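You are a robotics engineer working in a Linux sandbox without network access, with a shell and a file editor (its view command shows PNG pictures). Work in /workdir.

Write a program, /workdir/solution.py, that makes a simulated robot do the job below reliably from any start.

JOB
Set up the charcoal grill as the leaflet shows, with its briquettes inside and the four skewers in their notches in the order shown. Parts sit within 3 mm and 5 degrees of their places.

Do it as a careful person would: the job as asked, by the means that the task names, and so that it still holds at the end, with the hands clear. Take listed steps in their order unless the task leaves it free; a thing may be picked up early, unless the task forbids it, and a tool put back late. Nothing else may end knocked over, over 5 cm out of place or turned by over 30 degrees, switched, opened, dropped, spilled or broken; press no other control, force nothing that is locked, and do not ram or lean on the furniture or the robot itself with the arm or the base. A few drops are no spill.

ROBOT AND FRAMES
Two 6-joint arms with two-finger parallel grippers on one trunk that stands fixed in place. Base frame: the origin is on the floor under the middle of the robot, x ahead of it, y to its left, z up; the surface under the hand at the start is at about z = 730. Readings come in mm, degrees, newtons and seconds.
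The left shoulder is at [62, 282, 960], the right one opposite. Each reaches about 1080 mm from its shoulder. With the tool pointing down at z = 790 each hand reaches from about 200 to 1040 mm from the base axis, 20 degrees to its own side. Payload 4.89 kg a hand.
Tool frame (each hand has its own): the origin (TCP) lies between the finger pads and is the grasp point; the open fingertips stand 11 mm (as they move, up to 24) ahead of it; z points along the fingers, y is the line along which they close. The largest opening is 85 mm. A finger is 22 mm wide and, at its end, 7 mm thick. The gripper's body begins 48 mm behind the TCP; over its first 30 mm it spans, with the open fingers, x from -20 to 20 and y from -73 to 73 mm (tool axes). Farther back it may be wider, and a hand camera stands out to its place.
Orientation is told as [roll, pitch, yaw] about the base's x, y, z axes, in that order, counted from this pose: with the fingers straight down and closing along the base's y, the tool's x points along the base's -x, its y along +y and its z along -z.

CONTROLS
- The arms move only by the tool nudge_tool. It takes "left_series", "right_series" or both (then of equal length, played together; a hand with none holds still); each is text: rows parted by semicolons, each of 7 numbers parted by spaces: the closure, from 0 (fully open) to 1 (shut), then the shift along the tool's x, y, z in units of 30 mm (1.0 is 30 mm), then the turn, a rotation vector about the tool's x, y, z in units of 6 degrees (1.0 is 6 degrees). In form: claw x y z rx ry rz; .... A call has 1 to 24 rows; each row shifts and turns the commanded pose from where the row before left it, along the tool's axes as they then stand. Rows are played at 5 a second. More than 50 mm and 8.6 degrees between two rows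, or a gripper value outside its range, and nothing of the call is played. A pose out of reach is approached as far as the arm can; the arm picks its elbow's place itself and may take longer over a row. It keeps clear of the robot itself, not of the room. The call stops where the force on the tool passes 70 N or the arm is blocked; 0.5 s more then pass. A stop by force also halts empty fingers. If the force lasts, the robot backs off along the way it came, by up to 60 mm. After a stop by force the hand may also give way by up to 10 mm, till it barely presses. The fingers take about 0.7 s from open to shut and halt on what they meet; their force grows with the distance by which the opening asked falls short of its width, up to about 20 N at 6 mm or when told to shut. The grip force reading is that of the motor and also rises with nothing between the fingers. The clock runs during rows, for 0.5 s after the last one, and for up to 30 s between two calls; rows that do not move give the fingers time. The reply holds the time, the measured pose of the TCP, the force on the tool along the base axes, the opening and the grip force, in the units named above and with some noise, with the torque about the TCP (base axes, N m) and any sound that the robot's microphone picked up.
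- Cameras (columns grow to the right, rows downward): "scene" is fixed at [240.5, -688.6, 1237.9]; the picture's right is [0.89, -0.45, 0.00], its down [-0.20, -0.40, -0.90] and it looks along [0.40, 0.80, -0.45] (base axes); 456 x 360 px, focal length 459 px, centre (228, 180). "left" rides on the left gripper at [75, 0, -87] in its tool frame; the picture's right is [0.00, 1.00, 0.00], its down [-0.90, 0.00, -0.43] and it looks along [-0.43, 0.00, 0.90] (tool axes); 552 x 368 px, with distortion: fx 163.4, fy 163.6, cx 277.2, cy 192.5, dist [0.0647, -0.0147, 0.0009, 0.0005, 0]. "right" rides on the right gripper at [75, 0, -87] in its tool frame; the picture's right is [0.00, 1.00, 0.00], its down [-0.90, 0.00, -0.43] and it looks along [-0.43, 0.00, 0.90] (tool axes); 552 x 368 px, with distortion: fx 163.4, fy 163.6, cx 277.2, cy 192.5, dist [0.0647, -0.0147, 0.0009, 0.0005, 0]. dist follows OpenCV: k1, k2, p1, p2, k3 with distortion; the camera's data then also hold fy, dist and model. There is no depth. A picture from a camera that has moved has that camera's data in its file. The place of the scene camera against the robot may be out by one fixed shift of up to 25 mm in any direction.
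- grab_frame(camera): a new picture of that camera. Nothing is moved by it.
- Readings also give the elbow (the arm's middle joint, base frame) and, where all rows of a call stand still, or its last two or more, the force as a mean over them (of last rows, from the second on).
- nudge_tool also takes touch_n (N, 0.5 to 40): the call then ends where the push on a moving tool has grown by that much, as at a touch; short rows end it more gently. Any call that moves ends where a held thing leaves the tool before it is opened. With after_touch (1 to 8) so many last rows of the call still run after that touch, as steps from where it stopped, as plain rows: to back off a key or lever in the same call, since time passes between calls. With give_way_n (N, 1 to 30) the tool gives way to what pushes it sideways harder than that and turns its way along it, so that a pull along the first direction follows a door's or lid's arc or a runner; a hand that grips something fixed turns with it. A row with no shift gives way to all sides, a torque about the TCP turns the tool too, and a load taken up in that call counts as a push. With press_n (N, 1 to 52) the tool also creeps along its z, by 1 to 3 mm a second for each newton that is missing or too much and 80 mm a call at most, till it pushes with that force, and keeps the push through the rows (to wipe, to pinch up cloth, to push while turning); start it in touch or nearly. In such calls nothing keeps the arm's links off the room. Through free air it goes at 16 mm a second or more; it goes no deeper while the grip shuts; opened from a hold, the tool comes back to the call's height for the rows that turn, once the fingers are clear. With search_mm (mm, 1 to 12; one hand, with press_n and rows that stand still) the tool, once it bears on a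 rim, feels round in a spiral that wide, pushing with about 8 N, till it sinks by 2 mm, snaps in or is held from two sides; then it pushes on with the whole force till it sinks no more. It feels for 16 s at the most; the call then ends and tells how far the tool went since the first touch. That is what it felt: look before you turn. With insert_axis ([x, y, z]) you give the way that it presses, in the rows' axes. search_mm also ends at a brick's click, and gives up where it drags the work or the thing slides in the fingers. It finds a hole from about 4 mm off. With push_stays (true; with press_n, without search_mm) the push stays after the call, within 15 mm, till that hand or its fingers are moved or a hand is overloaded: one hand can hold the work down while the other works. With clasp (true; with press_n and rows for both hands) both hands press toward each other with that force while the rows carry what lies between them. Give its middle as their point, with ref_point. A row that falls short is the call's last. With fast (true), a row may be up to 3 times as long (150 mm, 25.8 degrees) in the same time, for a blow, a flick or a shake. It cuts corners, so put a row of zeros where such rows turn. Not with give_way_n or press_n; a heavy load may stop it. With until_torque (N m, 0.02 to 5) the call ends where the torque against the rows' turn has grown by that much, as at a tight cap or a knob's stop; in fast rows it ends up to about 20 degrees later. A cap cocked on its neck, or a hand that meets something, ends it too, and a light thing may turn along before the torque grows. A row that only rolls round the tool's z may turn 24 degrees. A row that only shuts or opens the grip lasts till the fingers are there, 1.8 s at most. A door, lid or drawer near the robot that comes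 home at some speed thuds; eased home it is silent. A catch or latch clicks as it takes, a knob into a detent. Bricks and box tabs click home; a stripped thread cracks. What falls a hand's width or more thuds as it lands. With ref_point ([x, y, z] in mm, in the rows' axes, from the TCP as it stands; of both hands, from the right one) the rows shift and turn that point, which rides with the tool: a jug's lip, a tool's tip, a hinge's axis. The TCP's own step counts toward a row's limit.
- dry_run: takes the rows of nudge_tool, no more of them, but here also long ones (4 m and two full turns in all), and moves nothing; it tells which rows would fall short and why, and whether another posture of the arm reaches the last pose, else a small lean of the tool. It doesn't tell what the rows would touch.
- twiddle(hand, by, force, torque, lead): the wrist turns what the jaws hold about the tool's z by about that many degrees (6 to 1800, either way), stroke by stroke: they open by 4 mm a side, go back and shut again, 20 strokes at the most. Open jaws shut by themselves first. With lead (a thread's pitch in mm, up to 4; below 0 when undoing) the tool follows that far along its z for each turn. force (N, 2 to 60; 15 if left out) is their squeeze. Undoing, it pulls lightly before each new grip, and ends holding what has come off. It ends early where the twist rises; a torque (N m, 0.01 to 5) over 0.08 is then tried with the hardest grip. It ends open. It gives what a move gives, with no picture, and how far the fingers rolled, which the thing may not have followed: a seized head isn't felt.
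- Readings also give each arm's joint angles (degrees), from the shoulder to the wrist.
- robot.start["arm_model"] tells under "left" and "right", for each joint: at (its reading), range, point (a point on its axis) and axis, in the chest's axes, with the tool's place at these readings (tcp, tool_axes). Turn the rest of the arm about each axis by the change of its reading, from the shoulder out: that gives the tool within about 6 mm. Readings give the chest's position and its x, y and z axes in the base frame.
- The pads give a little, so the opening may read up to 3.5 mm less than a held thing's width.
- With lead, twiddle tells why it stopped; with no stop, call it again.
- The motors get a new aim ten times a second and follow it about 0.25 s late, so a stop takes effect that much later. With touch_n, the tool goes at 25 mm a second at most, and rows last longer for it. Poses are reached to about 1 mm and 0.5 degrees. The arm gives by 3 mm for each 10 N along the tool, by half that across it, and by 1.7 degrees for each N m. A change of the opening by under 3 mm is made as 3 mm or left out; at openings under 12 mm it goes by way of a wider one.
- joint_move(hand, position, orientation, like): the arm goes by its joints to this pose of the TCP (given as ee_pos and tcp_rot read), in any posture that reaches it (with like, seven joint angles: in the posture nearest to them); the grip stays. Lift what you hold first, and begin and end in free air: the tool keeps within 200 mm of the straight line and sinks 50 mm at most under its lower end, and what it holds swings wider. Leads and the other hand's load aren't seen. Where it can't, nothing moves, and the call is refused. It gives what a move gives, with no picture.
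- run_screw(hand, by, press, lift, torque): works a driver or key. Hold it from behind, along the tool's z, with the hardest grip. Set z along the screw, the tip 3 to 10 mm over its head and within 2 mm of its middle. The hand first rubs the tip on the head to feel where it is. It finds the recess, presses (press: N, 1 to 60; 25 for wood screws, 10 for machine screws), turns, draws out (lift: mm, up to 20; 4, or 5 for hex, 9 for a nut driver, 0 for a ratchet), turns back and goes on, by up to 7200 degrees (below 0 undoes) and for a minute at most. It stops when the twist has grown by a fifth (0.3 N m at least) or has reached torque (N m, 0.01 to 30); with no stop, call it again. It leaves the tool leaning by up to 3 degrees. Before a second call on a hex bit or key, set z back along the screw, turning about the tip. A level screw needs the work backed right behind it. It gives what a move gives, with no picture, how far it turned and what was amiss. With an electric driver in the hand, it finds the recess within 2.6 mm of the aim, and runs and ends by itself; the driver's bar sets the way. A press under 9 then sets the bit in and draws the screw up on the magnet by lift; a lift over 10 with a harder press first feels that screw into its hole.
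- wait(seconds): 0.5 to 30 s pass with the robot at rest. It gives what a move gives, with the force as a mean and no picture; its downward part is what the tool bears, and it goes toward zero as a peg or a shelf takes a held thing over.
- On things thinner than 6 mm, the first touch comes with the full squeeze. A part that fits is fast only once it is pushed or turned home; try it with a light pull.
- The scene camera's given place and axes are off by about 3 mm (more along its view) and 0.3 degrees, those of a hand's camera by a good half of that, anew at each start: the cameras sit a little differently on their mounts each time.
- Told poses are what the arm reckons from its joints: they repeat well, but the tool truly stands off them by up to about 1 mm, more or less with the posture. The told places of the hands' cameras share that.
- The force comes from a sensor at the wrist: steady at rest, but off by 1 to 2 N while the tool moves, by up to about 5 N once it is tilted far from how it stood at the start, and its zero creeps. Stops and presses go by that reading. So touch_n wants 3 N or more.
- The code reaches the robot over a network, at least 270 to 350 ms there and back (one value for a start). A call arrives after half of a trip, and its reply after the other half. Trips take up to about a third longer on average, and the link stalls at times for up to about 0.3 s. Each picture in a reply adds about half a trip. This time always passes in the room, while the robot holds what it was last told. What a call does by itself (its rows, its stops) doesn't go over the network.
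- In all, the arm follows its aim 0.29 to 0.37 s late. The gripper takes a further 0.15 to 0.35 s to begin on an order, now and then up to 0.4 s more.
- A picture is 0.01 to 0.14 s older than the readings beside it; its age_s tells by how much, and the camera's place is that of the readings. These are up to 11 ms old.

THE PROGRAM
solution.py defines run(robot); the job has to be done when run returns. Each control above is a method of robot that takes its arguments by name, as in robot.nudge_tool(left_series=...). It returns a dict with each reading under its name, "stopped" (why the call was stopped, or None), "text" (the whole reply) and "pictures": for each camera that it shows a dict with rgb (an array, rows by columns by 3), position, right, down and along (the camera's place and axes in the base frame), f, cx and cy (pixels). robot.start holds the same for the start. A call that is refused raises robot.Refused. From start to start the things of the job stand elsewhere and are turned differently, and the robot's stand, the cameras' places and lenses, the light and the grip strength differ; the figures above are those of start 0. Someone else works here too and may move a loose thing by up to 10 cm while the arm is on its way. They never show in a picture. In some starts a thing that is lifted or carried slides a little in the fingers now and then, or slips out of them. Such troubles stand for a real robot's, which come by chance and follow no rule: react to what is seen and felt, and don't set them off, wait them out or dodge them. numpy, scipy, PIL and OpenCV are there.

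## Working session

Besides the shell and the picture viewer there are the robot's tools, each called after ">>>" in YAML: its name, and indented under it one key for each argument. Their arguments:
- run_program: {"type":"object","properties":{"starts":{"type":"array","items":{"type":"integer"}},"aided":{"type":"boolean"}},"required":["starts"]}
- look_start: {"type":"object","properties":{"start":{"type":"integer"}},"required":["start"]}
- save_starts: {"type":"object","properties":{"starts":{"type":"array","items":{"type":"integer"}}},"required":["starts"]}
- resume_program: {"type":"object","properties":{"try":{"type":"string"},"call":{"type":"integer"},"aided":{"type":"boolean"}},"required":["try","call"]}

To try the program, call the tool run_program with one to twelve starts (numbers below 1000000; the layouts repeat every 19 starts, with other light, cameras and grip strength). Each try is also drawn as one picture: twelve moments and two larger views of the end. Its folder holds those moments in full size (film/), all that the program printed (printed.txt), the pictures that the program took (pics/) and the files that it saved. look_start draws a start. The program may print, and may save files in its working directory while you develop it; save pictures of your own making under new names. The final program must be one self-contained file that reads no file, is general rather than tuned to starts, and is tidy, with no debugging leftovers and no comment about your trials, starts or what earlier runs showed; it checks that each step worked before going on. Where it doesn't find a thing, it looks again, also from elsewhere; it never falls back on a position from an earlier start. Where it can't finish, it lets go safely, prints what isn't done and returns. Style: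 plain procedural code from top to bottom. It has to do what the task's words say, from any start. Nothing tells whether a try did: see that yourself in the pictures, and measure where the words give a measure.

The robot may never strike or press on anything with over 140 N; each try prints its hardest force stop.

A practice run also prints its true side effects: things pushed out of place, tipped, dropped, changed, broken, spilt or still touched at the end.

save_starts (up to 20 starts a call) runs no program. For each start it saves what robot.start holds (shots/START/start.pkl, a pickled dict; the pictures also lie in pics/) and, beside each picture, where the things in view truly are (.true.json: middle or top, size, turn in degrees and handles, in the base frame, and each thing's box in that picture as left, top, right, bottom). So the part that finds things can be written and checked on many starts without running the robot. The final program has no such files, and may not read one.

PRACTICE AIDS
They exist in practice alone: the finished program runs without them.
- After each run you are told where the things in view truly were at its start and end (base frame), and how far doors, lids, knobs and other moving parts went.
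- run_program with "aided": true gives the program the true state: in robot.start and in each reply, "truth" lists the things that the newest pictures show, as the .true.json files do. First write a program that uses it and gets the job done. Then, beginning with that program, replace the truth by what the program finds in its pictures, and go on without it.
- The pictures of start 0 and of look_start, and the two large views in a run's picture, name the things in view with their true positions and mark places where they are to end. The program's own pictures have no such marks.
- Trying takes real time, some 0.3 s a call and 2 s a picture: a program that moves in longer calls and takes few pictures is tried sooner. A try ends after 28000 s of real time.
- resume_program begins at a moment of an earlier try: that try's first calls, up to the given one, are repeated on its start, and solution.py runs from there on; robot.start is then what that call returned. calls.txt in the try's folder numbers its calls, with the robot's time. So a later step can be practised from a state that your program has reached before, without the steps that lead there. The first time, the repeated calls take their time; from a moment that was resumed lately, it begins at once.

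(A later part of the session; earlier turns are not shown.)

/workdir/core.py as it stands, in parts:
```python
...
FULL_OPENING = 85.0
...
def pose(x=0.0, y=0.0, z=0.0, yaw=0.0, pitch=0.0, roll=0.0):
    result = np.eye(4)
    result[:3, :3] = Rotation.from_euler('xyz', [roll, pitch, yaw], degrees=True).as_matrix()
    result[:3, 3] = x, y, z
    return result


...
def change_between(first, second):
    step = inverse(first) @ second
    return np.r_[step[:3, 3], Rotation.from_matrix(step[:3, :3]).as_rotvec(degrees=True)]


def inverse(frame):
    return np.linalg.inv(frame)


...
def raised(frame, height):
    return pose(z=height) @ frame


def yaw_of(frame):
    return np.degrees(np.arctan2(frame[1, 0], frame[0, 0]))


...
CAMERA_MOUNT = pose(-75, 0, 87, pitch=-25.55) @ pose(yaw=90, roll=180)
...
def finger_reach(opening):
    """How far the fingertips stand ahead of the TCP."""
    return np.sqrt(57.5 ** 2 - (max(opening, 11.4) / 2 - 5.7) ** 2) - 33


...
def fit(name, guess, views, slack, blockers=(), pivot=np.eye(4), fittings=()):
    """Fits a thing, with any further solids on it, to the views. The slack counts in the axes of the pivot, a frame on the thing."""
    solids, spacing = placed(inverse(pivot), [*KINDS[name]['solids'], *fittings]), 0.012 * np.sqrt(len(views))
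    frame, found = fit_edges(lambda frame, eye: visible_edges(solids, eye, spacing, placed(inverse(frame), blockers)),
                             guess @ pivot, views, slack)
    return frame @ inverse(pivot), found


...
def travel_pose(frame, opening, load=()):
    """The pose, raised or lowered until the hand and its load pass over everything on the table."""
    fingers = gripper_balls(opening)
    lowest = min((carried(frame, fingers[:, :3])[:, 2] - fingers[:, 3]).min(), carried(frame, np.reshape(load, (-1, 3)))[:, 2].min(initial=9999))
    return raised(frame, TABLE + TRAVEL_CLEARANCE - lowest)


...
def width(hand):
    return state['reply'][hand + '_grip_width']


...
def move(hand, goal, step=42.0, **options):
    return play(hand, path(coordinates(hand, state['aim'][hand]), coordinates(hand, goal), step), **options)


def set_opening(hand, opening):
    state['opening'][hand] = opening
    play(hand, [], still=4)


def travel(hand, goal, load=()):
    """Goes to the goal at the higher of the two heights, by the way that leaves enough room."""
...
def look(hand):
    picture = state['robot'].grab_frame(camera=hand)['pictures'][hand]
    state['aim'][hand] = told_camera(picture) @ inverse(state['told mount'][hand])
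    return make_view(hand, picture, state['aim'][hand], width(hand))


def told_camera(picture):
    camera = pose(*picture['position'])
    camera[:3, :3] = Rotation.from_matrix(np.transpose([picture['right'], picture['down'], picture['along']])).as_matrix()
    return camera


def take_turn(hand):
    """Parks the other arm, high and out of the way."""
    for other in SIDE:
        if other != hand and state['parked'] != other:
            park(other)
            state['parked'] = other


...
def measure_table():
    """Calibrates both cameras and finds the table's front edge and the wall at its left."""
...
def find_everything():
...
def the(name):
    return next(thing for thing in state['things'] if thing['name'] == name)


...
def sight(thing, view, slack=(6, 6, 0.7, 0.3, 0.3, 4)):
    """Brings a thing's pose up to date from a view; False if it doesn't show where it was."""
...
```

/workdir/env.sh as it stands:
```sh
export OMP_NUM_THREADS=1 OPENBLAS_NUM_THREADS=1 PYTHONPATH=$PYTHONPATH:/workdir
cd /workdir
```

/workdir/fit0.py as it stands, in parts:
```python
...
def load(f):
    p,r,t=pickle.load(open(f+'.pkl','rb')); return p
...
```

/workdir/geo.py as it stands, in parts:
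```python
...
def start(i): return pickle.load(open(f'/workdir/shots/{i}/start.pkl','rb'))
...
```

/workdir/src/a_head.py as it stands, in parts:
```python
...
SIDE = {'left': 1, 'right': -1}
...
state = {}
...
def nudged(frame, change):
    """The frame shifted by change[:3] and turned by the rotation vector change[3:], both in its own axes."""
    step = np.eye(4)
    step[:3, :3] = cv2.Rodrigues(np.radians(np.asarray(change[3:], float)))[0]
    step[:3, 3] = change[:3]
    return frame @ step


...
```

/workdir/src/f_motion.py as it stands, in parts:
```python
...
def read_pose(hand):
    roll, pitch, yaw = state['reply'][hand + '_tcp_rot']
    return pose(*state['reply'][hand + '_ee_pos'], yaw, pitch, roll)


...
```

```bash
cd /workdir && . ./env.sh && cat > dev/track.py <<'EOF'
from dev.rl import *
import sys
np.set_printoptions(precision=2,suppress=True,linewidth=200)
def series(name):
    d=pickle.load(open('/workdir/runs/%s/log.pkl'%name,'rb')); st=d['start']; out=[]
    state['reply']=st; cmd={h:read_pose(h) for h in SIDE}
    for k,(m,kw,r) in enumerate(d['log']):
        if m!='nudge_tool': continue
        h='left' if 'left_series' in kw else 'right'; rows=np.array([[float(x) for x in row.split()] for row in kw[h+'_series'].split(';')])
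        state['reply']=r; c0=cmd[h]
        for row in rows: cmd[h]=nudged(cmd[h],row[1:]*[-30,30,-30,-6,6,-6])
        meas=read_pose(h)
        if r['stopped']: cmd[h]=meas; out.append((k+1,h,None,None,None,kw)); continue
        e=np.r_[meas[:3,3]-cmd[h][:3,3],Rotation.from_matrix(meas[:3,:3]@cmd[h][:3,:3].T).as_rotvec(degrees=True)]
        out.append((k+1,h,e,cmd[h][:3,3]-c0[:3,3],int((np.abs(rows[::-1,1:]).sum(1)>0).argmax()) if np.abs(rows[:,1:]).sum() else 9,kw))
    return out
if __name__=='__main__':
    for k,h,e,mv,still,kw in series(sys.argv[1])[int(sys.argv[2]):int(sys.argv[3])]: print(k,h,'STOP' if e is None else (e,mv.round(0),still))
EOF
python dev/track.py 009_start200 16 52 | sed 's/array//g'; python - <<'EOF'
import pickle
L=pickle.load(open('/workdir/runs/009_start206/log.pkl','rb'))['log']
for k in range(411,415):
    m,kw,r=L[k]; print(k+1,m,list(kw),r['left_ee_pos'],r['left_tcp_rot'],r['right_ee_pos'],r['stopped'],r['left_joint angles'],r['right_joint angles'],r['time_s'])
print(L[414][2]['text'][-300:])
EOF
```

```text
31 left (([-0.01, -0.42, -0.01,  0.13,  0.2 ,  0.27]), ([-49., -20., -51.]), 2)
33 left (([ 0.03, -0.36, -0.02,  0.11,  0.04,  0.3 ]), ([  0.,  -1., -90.]), 2)
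35 left (([ 0.6 , -0.06,  0.32,  0.14,  0.18, -0.13]), ([ 0., -1., -0.]), 1)
36 left (([ 0.57, -0.4 ,  0.07,  0.14,  0.18, -0.13]), ([  0.,  -0., -29.]), 2)
37 left (([ 0.37, -0.4 ,  0.37,  0.14,  0.18, -0.13]), ([0., 0., 0.]), 9)
38 left (([-0.  , -0.45,  0.37,  0.14,  0.18, -0.13]), ([-0.,  0., 25.]), 0)
39 left (([-0.18, -0.3 ,  0.52,  0.14,  0.18, -0.13]), ([ -0.,   0., 105.]), 2)
41 left (([ 0.39, -0.13,  0.23,  0.04, -0.14,  0.18]), ([ 107., -276.,    1.]), 2)
43 left (([ 0.34, -0.22,  0.13, -0.01,  0.29,  0.01]), ([ 0., -1.,  0.]), 1)
44 left (([ 0.58, -0.52, -0.11, -0.01,  0.29,  0.01]), ([  -0.,   -0., -100.]), 2)
46 left (([ 0.58, -0.23,  0.1 ,  0.06,  0.23,  0.22]), ([-1.,  0., -0.]), 1)
47 left STOP
48 left (([-0.3 ,  0.1 , -0.41, -0.1 , -0.1 , -0.  ]), ([ 0.,  0., 10.]), 2)
50 left (([-0.32,  0.5 , -0.91,  0.05, -0.29, -0.31]), ([ 0., -0., -0.]), 1)
51 left (([-1.02, -0.4 , -0.53,  0.05, -0.29, -0.31]), ([-0.,  0., -4.]), 2)
53 left (([-0.85,  0.19,  0.07, -0.4 , -0.39, -0.11]), ([ 1.,  0., -0.]), 1)
54 left STOP
55 left (([-0.1 ,  0.1 , -0.04, -0.1 , -0.1 ,  0.  ]), ([0., 0., 8.]), 2)
56 left (([ 0.36, -0.06, -0.09,  0.07,  0.22, -0.38]), ([-107.,  275.,   97.]), 2)
57 left (([ 1.16,  0.14,  0.38,  0.07,  0.22, -0.38]), ([  0.,  -0., -98.]), 0)
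58 left STOP
59 left (([-0.1 ,  0.  ,  0.  ,  0.03, -0.1 ,  0.  ]), ([0., 0., 0.]), 9)
60 left (([-0.5 , -0.1 , -0.6 ,  0.03, -0.1 ,  0.  ]), ([-0.,  0., 30.]), 0)
61 left (([-0.7 ,  0.  , -0.01,  0.03, -0.1 ,  0.  ]), ([-0., -0., 89.]), 2)
62 left (([-0.47, -0.24, -0.33,  0.21, -0.25,  0.21]), ([-1.,  1., -0.]), 2)
64 left (([-0.4 , -0.21, -0.58, -0.  , -0.1 ,  0.09]), ([  1.,   0., -90.]), 2)
66 left (([-0.09,  0.18, -0.81, -0.08, -0.38,  0.48]), ([ 0., -1.,  0.]), 1)
67 left (([ 0.14,  0.29,  0.27, -0.08, -0.38,  0.48]), ([ -0.,  -0., -29.]), 2)
68 left (([ 0.14,  0.19, -0.13, -0.08, -0.38,  0.48]), ([0., 0., 0.]), 9)
69 left (([-0.39,  0.28, -0.83, -0.08, -0.38,  0.48]), ([ 0.,  0., 25.]), 0)
70 left (([-0.88, -0.08, -0.49, -0.08, -0.38,  0.48]), ([  0.,   0., 105.]), 2)
72 left (([ 0.56,  0.14,  0.43,  0.15, -0.28,  0.24]), ([ 104., -278.,   -1.]), 2)
74 left (([ 0.77,  0.26,  0.53,  0.08, -0.09,  0.46]), ([ 1., -0., -0.]), 1)
75 left (([ 1.02,  0.17, -0.09,  0.08, -0.09,  0.46]), ([ -0.,  -0., -95.]), 2)
77 left (([ 0.87,  0.49,  0.32,  0.17, -0.44,  0.19]), ([-1.,  1., -0.]), 1)
78 left STOP
412 nudge_tool ['right_series'] [346.2, 377.0, 1080.3] [0.0, -0.1, 0.2] [745.0, 77.9, 1072.2] None [-19.1, -33.7, 0.0, 122.4, 88.8, 89.9, -18.9] [26.9, 62.6, 0.0, 3.4, 66.2, 90.0, 26.1] 909.8
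413 nudge_tool ['right_series'] [346.3, 376.9, 1080.3] [0.0, -0.1, 0.2] [700.4, 23.0, 1072.7] None [-19.1, -33.7, 0.0, 122.4, 88.8, 90.0, -18.9] [24.8, 40.3, 0.0, 45.3, 85.9, 89.9, 24.0] 911.8
414 nudge_tool ['left_series'] [519.4, -104.4, 1081.0] [-0.1, -0.2, -138.0] [700.5, 22.7, 1072.6] None [37.7, 27.0, 0.0, 65.3, 92.1, 89.9, -100.3] [24.7, 40.3, 0.0, 45.3, 85.9, 89.9, 24.0] 917.2
415 nudge_tool ['left_series'] [519.8, -104.9, 1081.0] [-0.1, -0.2, -138.5] [700.5, 22.9, 1072.7] None [37.7, 27.1, 0.0, 65.1, 92.1, 89.8, -100.8] [24.7, 40.3, 0.0, 45.3, 85.9, 89.9, 24.0] 918.5
_grip_width: 14.1
right_grasp_force: 0.0
right_joint angles: [24.7, 40.3, 0.0, 45.3, 85.9, 89.9, 24.0]
right_elbow: [307.0, -299.1, 1284.0]
left joints allow a turn about the tool's z of: [70.0, -270.0]
chest position: [0.1, 0.1, 959.9]
chest axes: [[1.0, 0.0, 0.0], [0.0, 1.0, 0.0], [0.0, 0.0, 1.0]]
```

```bash
cd /workdir && . ./env.sh && python - <<'EOF'
from dev.track import *
import collections
P=collections.defaultdict(list)
for d in sorted(glob.glob('runs/009_start*')):
    S=series(d[5:])
    for a,b in zip(S,S[1:]):
        if a[2] is None or b[2] is None or a[1]!=b[1] or np.abs(np.r_[a[2],b[2]]).max()>4 or a[4]<1 or b[4]<1: continue
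        n=np.linalg.norm(b[3]); hz=np.linalg.norm(b[3][:2])
        key='still' if b[4]==9 else 'tiny' if n<3 else 'short' if n<35 and hz<3 else 'vert' if hz<4 else 'long'
        P[key].append((a[2],b[2]))
for k,v in P.items():
    v=np.array(v); a,b=v[:,0],v[:,1]
    print(k,len(v),'sd',b.std(0),'mean',b.mean(0),'sd diff',(b-a).std(0),'corr',np.array([np.corrcoef(a[:,i],b[:,i])[0,1] for i in range(6)]))
EOF
python dev/track.py 009_start206 352 362 | sed 's/array//g'; python - <<'EOF'
import pickle
L=pickle.load(open('/workdir/runs/009_start206/log.pkl','rb'))['log']
print([l for l in L[411][2]['text'].split('\n') if not l.startswith(('left_','right_','chest'))], len(L[411][1]['right_series'].split(';')), L[411][2].keys())
EOF
```

```text
long 465 sd [0.62 0.51 0.73 0.19 0.17 0.19] mean [-0.07  0.09 -0.12 -0.01  0.02  0.02] sd diff [0.58 0.48 0.77 0.17 0.17 0.18] corr [0.55 0.55 0.35 0.58 0.48 0.44]
vert 300 sd [0.79 0.64 0.78 0.22 0.21 0.21] mean [-0.07  0.05 -0.06 -0.01 -0.    0.01] sd diff [0.4  0.43 0.37 0.12 0.12 0.14] corr [0.87 0.77 0.89 0.85 0.84 0.76]
tiny 627 sd [0.72 0.61 0.76 0.23 0.22 0.21] mean [-0.08  0.06 -0.19 -0.01  0.01  0.01] sd diff [0.36 0.37 0.31 0.18 0.18 0.19] corr [0.88 0.8  0.91 0.67 0.63 0.6 ]
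short 292 sd [0.77 0.64 0.8  0.21 0.22 0.21] mean [-0.08  0.07 -0.15  0.    0.01  0.01] sd diff [0.33 0.36 0.39 0.09 0.11 0.09] corr [0.91 0.84 0.89 0.9  0.89 0.92]
still 202 sd [0.81 0.7  0.82 0.22 0.22 0.2 ] mean [-0.1   0.06  0.05  0.01 -0.    0.02] sd diff [0.11 0.09 0.21 0.11 0.14 0.11] corr [0.99 0.99 0.97 0.87 0.8  0.87]
488 right (([-101.61,  499.93,  748.8 ,    0.47,   -0.73,  -44.31]), ([0., 0., 0.]), 9)
489 right (([-102.02,  498.07,  707.31,    0.51,   -0.82,  -44.31]), ([  1.,   1., 106.]), 2)
491 right (([-215.49,  600.79,  977.02,    0.53,   -0.8 ,  -56.6 ]), ([ 111., -134., -329.]), 2)
493 right (([-327.46,  687.64, 1246.97,    0.54,   -0.78,  -68.9 ]), ([ 112.,  -87., -270.]), 1)
494 right (([-327.1 ,  688.16, 1276.29,    0.54,   -0.78,  -68.9 ]), ([ -0.,  -0., -30.]), 2)
495 right (([-327.1 ,  688.16, 1276.29,    0.54,   -0.78,  -68.9 ]), ([0., 0., 0.]), 9)
496 right (([-327.1 ,  688.16, 1276.29,    0.54,   -0.78,  -68.9 ]), ([0., 0., 0.]), 9)
['time_s: 909.8', 'right hand out of reach, approached as far as the arm can: row 7 (row 7: joint 3 at its end (1 is at the shoulder); short by 7.0 mm and 0.0 degrees)', "right joints allow a turn about the tool's z of: [140.0, -200.0]"] 24 dict_keys(['stopped', 'text', 'time_s', 'left_ee_pos', 'left_tcp_rot', 'left_force', 'left_ft_torque', 'left_grip_width', 'left_grasp_force', 'left_joint angles', 'left_elbow', 'right_ee_pos', 'right_tcp_rot', 'right_force', 'right_ft_torque', 'right_grip_width', 'right_grasp_force', 'right_joint angles', 'right_elbow', 'right hand out of reach, approached as far as the arm can', "right joints allow a turn about the tool's z of", 'chest position', 'chest axes', 'truth', 'pictures'])
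```

```bash
cd /workdir && . ./env.sh && python - <<'EOF'
import pickle
L=pickle.load(open('/workdir/runs/009_start210/log.pkl','rb'))['log']
for k in range(354,360): print(k+1,L[k][0],{a:(b[:60] if isinstance(b,str) else b) for a,b in L[k][1].items()})
open('solution.py','w').write('''
def run(robot):
    def go(opening,n=4,dz=0):
        r=robot.nudge_tool(left_series='; '.join(['%.4f 0 0 %f 0 0 0'%(1-opening/85,dz)]*n))
        print(opening,'->',r['left_grip_width'],r['left_grasp_force'],r['left_force'],r['stopped'])
    for o in (4.2,3.8,3.5,3.2,2.9):
        go(o); go(o,2); go(14)
''')
EOF
```

```text
355 grab_frame {'camera': 'left'}
356 nudge_tool {'left_series': '0.74118 0.01407 -0.01478 0.00113 -0.01389 -0.03301 0.01847; '}
357 nudge_tool {'left_series': '0.74118 -0.00004 0.00001 0.08864 -0.00000 0.00000 0.00000; 0', 'touch_n': 6}
358 nudge_tool {'left_series': '1.00000 -0.00000 0.00000 -0.00000 -0.00000 0.00000 -0.00000;'}
359 nudge_tool {'left_series': '1.00000 0.00005 -0.00001 -0.13100 0.00000 0.00000 0.00000; 1'}
360 nudge_tool {'left_series': '1.00000 0.00019 -0.00005 -0.45874 0.00000 0.00000 0.00000; 1'}
```

>>> resume_program:
  try: "009_start210"
  call: 357

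```text
start 210: the program ran to its end; ended at 796 s after 15 calls; force stops 0; side effects: gr shallots broken; picture: runs/010_start210/film.png
truly, at the start (base frame, mm): grill base middle [524.0, 126.0, 781.0], turned -94.0 degrees; ash pan middle [388.0, 311.0, 739.0], turned -88.0 degrees; fire grate middle [524.0, 391.0, 740.0], turned -116.0 degrees; charcoal briquette middle [679.0, 447.0, 742.0], turned -2.0 degrees; charcoal briquette middle [842.0, 513.0, 742.0], turned 119.0 degrees; charcoal briquette middle [689.0, 334.0, 742.0], turned 142.0 degrees; charcoal briquette middle [721.0, 261.0, 742.0], turned 90.0 degrees; charcoal briquette middle [783.0, 151.0, 742.0], turned 114.0 degrees; long clay wall middle [675.0, 110.0, 773.0], turned -90.0 degrees; short clay wall middle [635.0, 170.0, 773.0], turned -90.0 degrees; long clay wall middle [715.0, 110.0, 773.0], turned -90.0 degrees; short clay wall middle [635.0, 50.0, 773.0], turned -90.0 degrees; notched rail middle [634.0, -149.0, 739.0], turned -91.0 degrees; notched rail middle [689.0, -178.0, 739.0], turned -82.0 degrees; tomato skewer middle [495.0, -229.0, 758.0], turned -75.0 degrees; shallot skewer middle [463.0, -109.0, 758.0], turned -75.0 degrees
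truly, at the end (base frame, mm): grill base middle [524.0, 126.0, 781.0], turned -94.0 degrees; ash pan middle [524.0, 126.0, 759.0], turned -94.0 degrees; fire grate middle [523.0, 126.0, 772.0], turned -94.0 degrees; charcoal briquette middle [524.0, 126.0, 784.0], turned -94.0 degrees; charcoal briquette middle [528.0, 189.0, 784.0], turned 86.0 degrees; charcoal briquette middle [520.0, 65.0, 784.0], turned 86.0 degrees; charcoal briquette middle [526.0, 158.0, 784.0], turned 86.0 degrees; charcoal briquette middle [521.0, 95.0, 784.0], turned 86.0 degrees; long clay wall middle [574.0, 123.0, 785.0], turned -94.0 degrees; short clay wall middle [518.0, 26.0, 785.0], turned 176.0 degrees; long clay wall middle [474.0, 129.0, 785.0], turned -94.0 degrees; short clay wall middle [529.0, 227.0, 785.0], turned -4.0 degrees; notched rail middle [474.0, 130.0, 829.0], turned -94.0 degrees; notched rail middle [574.0, 123.0, 829.0], turned -94.0 degrees; tomato skewer middle [528.0, 192.0, 829.0], turned -94.0 degrees; shallot skewer middle [463.0, -109.0, 758.0], turned -75.0 degrees
4.2 -> 4.0 0.1 [-0.3, -0.6, 0.8] None
4.2 -> 4.0 0.1 [-0.1, -0.2, 1.1] None
14 -> 13.9 0.1 [-0.4, -0.3, 1.0] None
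3.8 -> 4.0 0.0 [-0.4, 0.0, 1.0] None
3.8 -> 4.0 0.0 [-0.6, 0.0, 0.9] None
14 -> 13.9 0.0 [-0.3, -0.2, 1.0] None
3.5 -> 2.8 39.0 [0.0, -0.1, 1.2] None
3.5 -> 2.8 39.6 [-0.2, 0.1, 1.1] None
14 -> 13.9 0.0 [-0.6, -0.4, 0.9] None
3.2 -> 4.0 0.1 [-0.4, -0.2, 1.0] None
3.2 -> 4.0 0.1 [-0.1, 0.1, 0.9] None
14 -> 13.9 0.0 [-0.4, -0.2, 0.8] None
2.9 -> 3.1 13.1 [-0.4, -0.3, 1.1] None
2.9 -> 3.1 13.2 [-0.5, -0.1, 1.1] None
14 -> 13.9 0.0 [-0.3, -0.1, 1.2] None
```

```bash
cd /workdir && cat > solution.py <<'EOF'
def run(robot):
    def go(opening,n=4):
        r=robot.nudge_tool(left_series='; '.join(['%.4f 0 0 0 0 0 0'%(1-opening/85)]*n))
        return r['left_grip_width'],r['left_grasp_force']
    for o in (3.5,3.2,2.9,2.6,2.3,2.0,1.5,1.0,0.5):
        out=[]
        for i in range(5):
            go(22); out.append(go(o))
        print(o,out)
    print('steps', [(o,go(o)) for o in (22,12,8,5,4,3,2,1,0,1,2,3,2.5)])
    go(22)
EOF
```

```text
(no output)
```

>>> resume_program:
  try: "009_start210"
  call: 357

```text
start 210: the program ran to its end; ended at 996 s after 104 calls; force stops 0; side effects: gr shallots broken; picture: runs/011_start210/film.png
truly, at the start (base frame, mm): grill base middle [524.0, 126.0, 781.0], turned -94.0 degrees; ash pan middle [388.0, 311.0, 739.0], turned -88.0 degrees; fire grate middle [524.0, 391.0, 740.0], turned -116.0 degrees; charcoal briquette middle [679.0, 447.0, 742.0], turned -2.0 degrees; charcoal briquette middle [842.0, 513.0, 742.0], turned 119.0 degrees; charcoal briquette middle [689.0, 334.0, 742.0], turned 142.0 degrees; charcoal briquette middle [721.0, 261.0, 742.0], turned 90.0 degrees; charcoal briquette middle [783.0, 151.0, 742.0], turned 114.0 degrees; long clay wall middle [675.0, 110.0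, 773.0], turned -90.0 degrees; short clay wall middle [635.0, 170.0, 773.0], turned -90.0 degrees; long clay wall middle [715.0, 110.0, 773.0], turned -90.0 degrees; short clay wall middle [635.0, 50.0, 773.0], turned -90.0 degrees; notched rail middle [634.0, -149.0, 739.0], turned -91.0 degrees; notched rail middle [689.0, -178.0, 739.0], turned -82.0 degrees; tomato skewer middle [495.0, -229.0, 758.0], turned -75.0 degrees; shallot skewer middle [463.0, -109.0, 758.0], turned -75.0 degrees
truly, at the end (base frame, mm): grill base middle [524.0, 126.0, 781.0], turned -94.0 degrees; ash pan middle [524.0, 126.0, 759.0], turned -94.0 degrees; fire grate middle [523.0, 126.0, 772.0], turned -94.0 degrees; charcoal briquette middle [524.0, 126.0, 784.0], turned -94.0 degrees; charcoal briquette middle [528.0, 189.0, 784.0], turned 86.0 degrees; charcoal briquette middle [520.0, 65.0, 784.0], turned 86.0 degrees; charcoal briquette middle [526.0, 158.0, 784.0], turned 86.0 degrees; charcoal briquette middle [521.0, 95.0, 784.0], turned 86.0 degrees; long clay wall middle [574.0, 123.0, 785.0], turned -94.0 degrees; short clay wall middle [518.0, 26.0, 785.0], turned 176.0 degrees; long clay wall middle [474.0, 129.0, 785.0], turned -94.0 degrees; short clay wall middle [529.0, 227.0, 785.0], turned -4.0 degrees; notched rail middle [474.0, 130.0, 829.0], turned -94.0 degrees; notched rail middle [574.0, 123.0, 829.0], turned -94.0 degrees; tomato skewer middle [528.0, 192.0, 829.0], turned -94.0 degrees; shallot skewer middle [463.0, -109.0, 758.0], turned -75.0 degrees
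3.5 [(4.0, 0.0), (2.8, 39.5), (4.0, 0.0), (4.0, 0.0), (4.0, 0.1)]
3.2 [(4.0, 0.0), (4.0, 0.0), (3.7, 0.1), (2.8, 39.7), (4.0, 0.0)]
2.9 [(3.1, 12.8), (3.1, 13.2), (3.1, 13.5), (3.1, 13.4), (3.1, 13.2)]
2.6 [(2.8, 39.6), (2.8, 39.2), (2.8, 39.2), (2.8, 39.3), (2.8, 39.6)]
2.3 [(2.8, 39.3), (2.8, 39.5), (2.8, 39.8), (2.8, 39.8), (2.8, 39.7)]
2.0 [(2.8, 39.4), (2.8, 39.3), (2.8, 39.3), (2.8, 40.0), (2.8, 39.6)]
1.5 [(2.8, 39.1), (2.8, 39.2), (2.8, 39.7), (2.8, 39.3), (2.8, 39.4)]
1.0 [(2.8, 39.6), (2.8, 39.3), (2.8, 39.9), (2.8, 39.5), (2.8, 39.8)]
0.5 [(2.8, 39.3), (2.8, 39.1), (2.8, 39.5), (2.8, 39.5), (2.8, 39.7)]
steps [(22, (22.0, 0.0)), (12, (12.1, 0.0)), (8, (8.1, 0.0)), (5, (4.0, 0.0)), (4, (4.0, 0.0)), (3, (4.0, 0.0)), (2, (2.8, 39.3)), (1, (2.8, 39.7)), (0, (2.8, 39.4)), (1, (2.8, 39.5)), (2, (2.8, 39.5)), (3, (2.8, 39.2)), (2.5, (2.8, 39.3))]
```

```bash
cd /workdir && cat > solution.py <<'EOF'
def run(robot):
    def go(opening,n=4,dz=0):
        r=robot.nudge_tool(left_series='; '.join(['%.4f 0 0 %f 0 0 0'%(1-opening/85,dz)]*n))
        print(opening,r['left_grip_width'],r['left_grasp_force'],r['left_ee_pos'])
    go(2.9); go(22); go(2.9); go(22); go(22,4,-0.3)
EOF
```

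```text
(no output)
```

>>> resume_program:
  try: "009_start210"
  call: 357

```text
start 210: the program ran to its end; ended at 779 s after 5 calls; force stops 0; side effects: none; picture: runs/012_start210/film.png
truly, at the start (base frame, mm): grill base middle [524.0, 126.0, 781.0], turned -94.0 degrees; ash pan middle [388.0, 311.0, 739.0], turned -88.0 degrees; fire grate middle [524.0, 391.0, 740.0], turned -116.0 degrees; charcoal briquette middle [679.0, 447.0, 742.0], turned -2.0 degrees; charcoal briquette middle [842.0, 513.0, 742.0], turned 119.0 degrees; charcoal briquette middle [689.0, 334.0, 742.0], turned 142.0 degrees; charcoal briquette middle [721.0, 261.0, 742.0], turned 90.0 degrees; charcoal briquette middle [783.0, 151.0, 742.0], turned 114.0 degrees; long clay wall middle [675.0, 110.0, 773.0], turned -90.0 degrees; short clay wall middle [635.0, 170.0, 773.0], turned -90.0 degrees; long clay wall middle [715.0, 110.0, 773.0], turned -90.0 degrees; short clay wall middle [635.0, 50.0, 773.0], turned -90.0 degrees; notched rail middle [634.0, -149.0, 739.0], turned -91.0 degrees; notched rail middle [689.0, -178.0, 739.0], turned -82.0 degrees; tomato skewer middle [495.0, -229.0, 758.0], turned -75.0 degrees; shallot skewer middle [463.0, -109.0, 758.0], turned -75.0 degrees
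truly, at the end (base frame, mm): grill base middle [524.0, 126.0, 781.0], turned -94.0 degrees; ash pan middle [524.0, 126.0, 759.0], turned -94.0 degrees; fire grate middle [523.0, 126.0, 772.0], turned -94.0 degrees; charcoal briquette middle [524.0, 126.0, 784.0], turned -94.0 degrees; charcoal briquette middle [528.0, 189.0, 784.0], turned 86.0 degrees; charcoal briquette middle [520.0, 65.0, 784.0], turned 86.0 degrees; charcoal briquette middle [526.0, 158.0, 784.0], turned 86.0 degrees; charcoal briquette middle [521.0, 95.0, 784.0], turned 86.0 degrees; long clay wall middle [574.0, 123.0, 785.0], turned -94.0 degrees; short clay wall middle [518.0, 26.0, 785.0], turned 176.0 degrees; long clay wall middle [474.0, 129.0, 785.0], turned -94.0 degrees; short clay wall middle [529.0, 227.0, 785.0], turned -4.0 degrees; notched rail middle [474.0, 130.0, 829.0], turned -94.0 degrees; notched rail middle [574.0, 123.0, 829.0], turned -94.0 degrees; tomato skewer middle [528.0, 192.0, 829.0], turned -94.0 degrees; shallot skewer middle [463.0, -109.0, 758.0], turned -75.0 degrees
2.9 3.1 13.3 [386.9, -129.5, 775.5]
22 22.0 0.1 [386.9, -129.5, 775.5]
2.9 3.1 13.2 [386.9, -129.5, 775.5]
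22 22.0 0.0 [386.9, -129.5, 775.5]
22 22.0 0.0 [386.7, -129.4, 811.8]
```

```bash
cd /workdir && cat > solution.py <<'EOF'
def run(robot):
    def go(opening,n=4,dz=0):
        r=robot.nudge_tool(left_series='; '.join(['%.4f 0 0 %f 0 0 0'%(1-opening/85,dz)]*n))
        print(opening,r['left_grip_width'],r['left_grasp_force'],r['left_ee_pos'],r['left_force'],r['stopped'])
    go(22,4,0.11); go(0); go(22); go(0); go(22); go(22,4,-0.4)
EOF
```

```text
(no output)
```

>>> resume_program:
  try: "009_start210"
  call: 357

```text
start 210: the program ran to its end; ended at 781 s after 6 calls; force stops 0; side effects: gr shallots broken; picture: runs/013_start210/film.png
truly, at the start (base frame, mm): grill base middle [524.0, 126.0, 781.0], turned -94.0 degrees; ash pan middle [388.0, 311.0, 739.0], turned -88.0 degrees; fire grate middle [524.0, 391.0, 740.0], turned -116.0 degrees; charcoal briquette middle [679.0, 447.0, 742.0], turned -2.0 degrees; charcoal briquette middle [842.0, 513.0, 742.0], turned 119.0 degrees; charcoal briquette middle [689.0, 334.0, 742.0], turned 142.0 degrees; charcoal briquette middle [721.0, 261.0, 742.0], turned 90.0 degrees; charcoal briquette middle [783.0, 151.0, 742.0], turned 114.0 degrees; long clay wall middle [675.0, 110.0, 773.0], turned -90.0 degrees; short clay wall middle [635.0, 170.0, 773.0], turned -90.0 degrees; long clay wall middle [715.0, 110.0, 773.0], turned -90.0 degrees; short clay wall middle [635.0, 50.0, 773.0], turned -90.0 degrees; notched rail middle [634.0, -149.0, 739.0], turned -91.0 degrees; notched rail middle [689.0, -178.0, 739.0], turned -82.0 degrees; tomato skewer middle [495.0, -229.0, 758.0], turned -75.0 degrees; shallot skewer middle [463.0, -109.0, 758.0], turned -75.0 degrees
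truly, at the end (base frame, mm): grill base middle [524.0, 126.0, 781.0], turned -94.0 degrees; ash pan middle [524.0, 126.0, 759.0], turned -94.0 degrees; fire grate middle [523.0, 126.0, 772.0], turned -94.0 degrees; charcoal briquette middle [524.0, 126.0, 784.0], turned -94.0 degrees; charcoal briquette middle [528.0, 189.0, 784.0], turned 86.0 degrees; charcoal briquette middle [520.0, 65.0, 784.0], turned 86.0 degrees; charcoal briquette middle [526.0, 158.0, 784.0], turned 86.0 degrees; charcoal briquette middle [521.0, 95.0, 784.0], turned 86.0 degrees; long clay wall middle [574.0, 123.0, 785.0], turned -94.0 degrees; short clay wall middle [518.0, 26.0, 785.0], turned 176.0 degrees; long clay wall middle [474.0, 129.0, 785.0], turned -94.0 degrees; short clay wall middle [529.0, 227.0, 785.0], turned -4.0 degrees; notched rail middle [474.0, 130.0, 829.0], turned -94.0 degrees; notched rail middle [574.0, 123.0, 829.0], turned -94.0 degrees; tomato skewer middle [528.0, 192.0, 829.0], turned -94.0 degrees; shallot skewer middle [463.0, -109.0, 758.0], turned -75.0 degrees
22 22.0 0.1 [386.7, -129.4, 762.6] [-0.5, -0.2, 1.3] None
0 2.8 39.3 [386.7, -129.4, 762.6] [-0.3, -0.2, 0.8] None
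22 22.0 0.0 [386.7, -129.5, 762.6] [0.0, -0.2, 0.9] None
0 2.8 39.4 [386.7, -129.5, 762.6] [-0.3, -0.2, 0.6] None
22 22.0 0.0 [386.7, -129.5, 762.6] [-0.2, -0.2, 0.5] None
22 22.0 0.0 [386.4, -129.5, 810.4] [-0.4, -0.2, 0.1] None
```

```bash
cd /workdir && cat > solution.py <<'EOF'
def run(robot):
    def go(opening,n=4,dz=0,dx=0):
        r=robot.nudge_tool(left_series='; '.join(['%.5f %f 0 %f 0 0 0'%(1-opening/85,dx,dz)]*n))
        return r['left_grip_width'],round(r['left_grasp_force'])
    print('stick')
    for o in (3.6,3.4,3.3,3.2,3.1,3.05,3.0,2.95,2.9,2.85,2.8,2.75,2.7,2.65):
        out=[]
        for i in range(3):
            go(14,1); out.append(go(o,1)+go(o,3))
        print(o,out)
    go(22); go(22,4,-0.3)
    print('empty')
    for o in (5,4.5,4,3.5,3.2,2.9,2.6,2.3,2.0):
        out=[]
        for i in range(5):
            go(14,1); out.append(go(o,4)[0])
        print(o,out)
    go(38); go(38,4,0,0.65); go(38,4,0.3)
    print('food')
    for o in (27,26,25,24.5,24,23.5,23,22,21,20,19,18,16):
        go(36,1); print(o,go(o,1),go(o,3),end='; ')
    go(38); go(38,4,-0.4)
EOF
```

```text
(no output)
```

>>> resume_program:
  try: "009_start210"
  call: 357

```text
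start 210: the program ran to its end; ended at 1199 s after 262 calls; force stops 0; side effects: gr shallots broken; picture: runs/014_start210/film.png
truly, at the start (base frame, mm): grill base middle [524.0, 126.0, 781.0], turned -94.0 degrees; ash pan middle [388.0, 311.0, 739.0], turned -88.0 degrees; fire grate middle [524.0, 391.0, 740.0], turned -116.0 degrees; charcoal briquette middle [679.0, 447.0, 742.0], turned -2.0 degrees; charcoal briquette middle [842.0, 513.0, 742.0], turned 119.0 degrees; charcoal briquette middle [689.0, 334.0, 742.0], turned 142.0 degrees; charcoal briquette middle [721.0, 261.0, 742.0], turned 90.0 degrees; charcoal briquette middle [783.0, 151.0, 742.0], turned 114.0 degrees; long clay wall middle [675.0, 110.0, 773.0], turned -90.0 degrees; short clay wall middle [635.0, 170.0, 773.0], turned -90.0 degrees; long clay wall middle [715.0, 110.0, 773.0], turned -90.0 degrees; short clay wall middle [635.0, 50.0, 773.0], turned -90.0 degrees; notched rail middle [634.0, -149.0, 739.0], turned -91.0 degrees; notched rail middle [689.0, -178.0, 739.0], turned -82.0 degrees; tomato skewer middle [495.0, -229.0, 758.0], turned -75.0 degrees; shallot skewer middle [463.0, -109.0, 758.0], turned -75.0 degrees
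truly, at the end (base frame, mm): grill base middle [524.0, 126.0, 781.0], turned -94.0 degrees; ash pan middle [524.0, 126.0, 759.0], turned -94.0 degrees; fire grate middle [523.0, 126.0, 772.0], turned -94.0 degrees; charcoal briquette middle [524.0, 126.0, 784.0], turned -94.0 degrees; charcoal briquette middle [528.0, 189.0, 784.0], turned 86.0 degrees; charcoal briquette middle [520.0, 65.0, 784.0], turned 86.0 degrees; charcoal briquette middle [526.0, 158.0, 784.0], turned 86.0 degrees; charcoal briquette middle [521.0, 95.0, 784.0], turned 86.0 degrees; long clay wall middle [574.0, 123.0, 785.0], turned -94.0 degrees; short clay wall middle [518.0, 26.0, 785.0], turned 176.0 degrees; long clay wall middle [474.0, 129.0, 785.0], turned -94.0 degrees; short clay wall middle [529.0, 227.0, 785.0], turned -4.0 degrees; notched rail middle [474.0, 130.0, 829.0], turned -94.0 degrees; notched rail middle [574.0, 123.0, 829.0], turned -94.0 degrees; tomato skewer middle [528.0, 192.0, 829.0], turned -94.0 degrees; shallot skewer middle [463.0, -109.0, 758.0], turned -75.0 degrees
stick
3.6 [(4.0, 0, 4.0, 0), (2.8, 40, 2.8, 39), (4.0, 0, 4.0, 0)]
3.4 [(4.0, 0, 4.0, 0), (4.0, 0, 4.0, 0), (4.0, 0, 4.0, 0)]
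3.3 [(4.0, 0, 4.0, 0), (3.7, 0, 3.7, 0), (3.7, 0, 3.7, 0)]
3.2 [(2.8, 39, 2.8, 39), (4.0, 0, 4.0, 0), (4.0, 0, 4.0, 0)]
3.1 [(4.0, 0, 4.0, 0), (4.0, 0, 4.0, 0), (4.0, 0, 4.0, 0)]
3.05 [(3.7, 0, 3.7, 0), (3.7, 0, 3.7, 0), (2.8, 39, 2.8, 39)]
3.0 [(3.1, 13, 3.1, 13), (3.1, 13, 3.1, 13), (3.1, 13, 3.1, 13)]
2.95 [(3.1, 14, 3.1, 14), (3.1, 13, 3.1, 13), (3.1, 13, 3.1, 13)]
2.9 [(3.1, 13, 3.1, 13), (3.1, 13, 3.1, 13), (3.1, 14, 3.1, 13)]
2.85 [(3.1, 13, 3.1, 13), (3.1, 13, 3.1, 14), (3.1, 13, 3.1, 14)]
2.8 [(3.1, 13, 3.1, 13), (3.1, 13, 3.1, 13), (3.1, 14, 3.1, 13)]
2.75 [(2.8, 40, 2.8, 39), (2.8, 40, 2.8, 39), (2.8, 40, 2.8, 39)]
2.7 [(2.8, 40, 2.8, 40), (2.8, 40, 2.8, 39), (2.8, 39, 2.8, 40)]
2.65 [(2.8, 40, 2.8, 40), (2.8, 39, 2.8, 39), (2.8, 39, 2.8, 39)]
empty
5 [5.9, 5.9, 4.0, 4.0, 4.0]
4.5 [4.3, 5.3, 4.0, 4.3, 4.7]
4 [3.7, 2.8, 4.0, 4.0, 4.0]
3.5 [4.0, 2.5, 3.1, 4.0, 4.3]
3.2 [2.5, 3.1, 2.5, 3.1, 2.5]
2.9 [2.8, 3.7, 3.1, 1.9, 2.5]
2.6 [2.5, 3.1, 2.5, 2.8, 1.9]
2.3 [1.9, 1.9, 1.9, 1.9, 1.9]
2.0 [1.9, 2.5, 2.8, 1.9, 1.6]
food
27 (26.7, 0) (26.7, 0); 26 (25.7, 0) (25.7, 0); 25 (24.8, 0) (24.8, 0); 24.5 (24.8, 0) (24.8, 0); 24 (23.6, 0) (23.6, 0); 23.5 (23.6, 0) (23.6, 0); 23 (22.9, 0) (22.9, 0); 22 (21.7, 0) (21.7, 0); 21 (20.8, 0) (20.8, 0); 20 (20.5, 2) (20.5, 2); 19 (20.5, 4) (20.5, 4); 18 (20.1, 7) (20.1, 6); 16 (19.5, 16) (19.5, 16);
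```

```bash
cd /workdir && . ./env.sh && cat > dev/exp_skewer.py <<'EOF'

def _exp(robot):
    state.update(robot=robot, reply=robot.start, things=[], white={}, parked=None, held=None,
                 opening={hand: FULL_OPENING for hand in SIDE}, mount={hand: CAMERA_MOUNT for hand in SIDE})
    state['aim'] = {hand: read_pose(hand) for hand in SIDE}
    state['told mount'] = {hand: inverse(read_pose(hand)) @ told_camera(robot.start['pictures'][hand]) for hand in SIDE}
    measure_table(); find_everything()
    h='right'; take_turn(h); out=[]
    def go(o):
        set_opening(h,o); return (width(h), round(state['reply'][h+'_grasp_force']))
    out.append(('shut',go(0)))
    for name,x,op in (('tomato',0,42),('shallot',-78,22),('garlic',-78,22),('pepper',0,44)):
        t=the(name)
        if abs(yaw_of(t['pose']))>90: t['pose']=t['pose']@pose(yaw=180)
        take=pose(x,0,-6+finger_reach(4),180 if x else 0)
        state['opening'][h]=op; travel(h,travel_pose(t['pose']@take,op)); sight(t,look(h))
        move(h,raised(t['pose']@take,45),25); sight(t,look(h)); g=t['pose']@take
        move(h,raised(g,45)); move(h,g,5,touch_n=6); r=[]
        if name=='tomato':
            r.append(go(22))
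        if name=='shallot':
            for i in range(4): go(14); r.append(go(2.9))
        if name=='garlic':
            for o in (3.1,3.0,2.9,2.8,2.7,2.6): go(14); r.append((o,go(o)))
        if name=='pepper':
            for o in range(32,12,-2):
                go(40); r.append((o,go(o)))
                if r[-1][1][1]>=4: break
            r=r[-3:]
        if name!='garlic':
            move(h,raised(g,25),8,still=0); move(h,raised(g,100),25); v=look(h); own=[dict(v,camera=v['mount'])]
            f,e=fit(name,inverse(take),own,(3,.3,3,.3,8,.3),pivot=pose(x)); r.append(('held',width(h),round(state['reply'][h+'_grasp_force']),change_between(inverse(take),f)[[2,4]].round(1).tolist(),round(float(e),2)))
            move(h,raised(g,20),20); move(h,g,5,touch_n=6)
        go(op); move(h,raised(g,100),15); out.append((name,r))
    open('exp.txt','w').write(str(out))
_core_run=_exp
EOF
cat core.py dev/harness.py dev/exp_skewer.py > solution.py; ls start0/pics shots 2>/dev/null | head -20; ls /workdir/*.png | head -30
```

```text
shots:
0
1
10
11
12
13
14
15
16
17
18
2
3
4
5
6
7
8
9ls: cannot access '/workdir/*.png': No such file or directory
```

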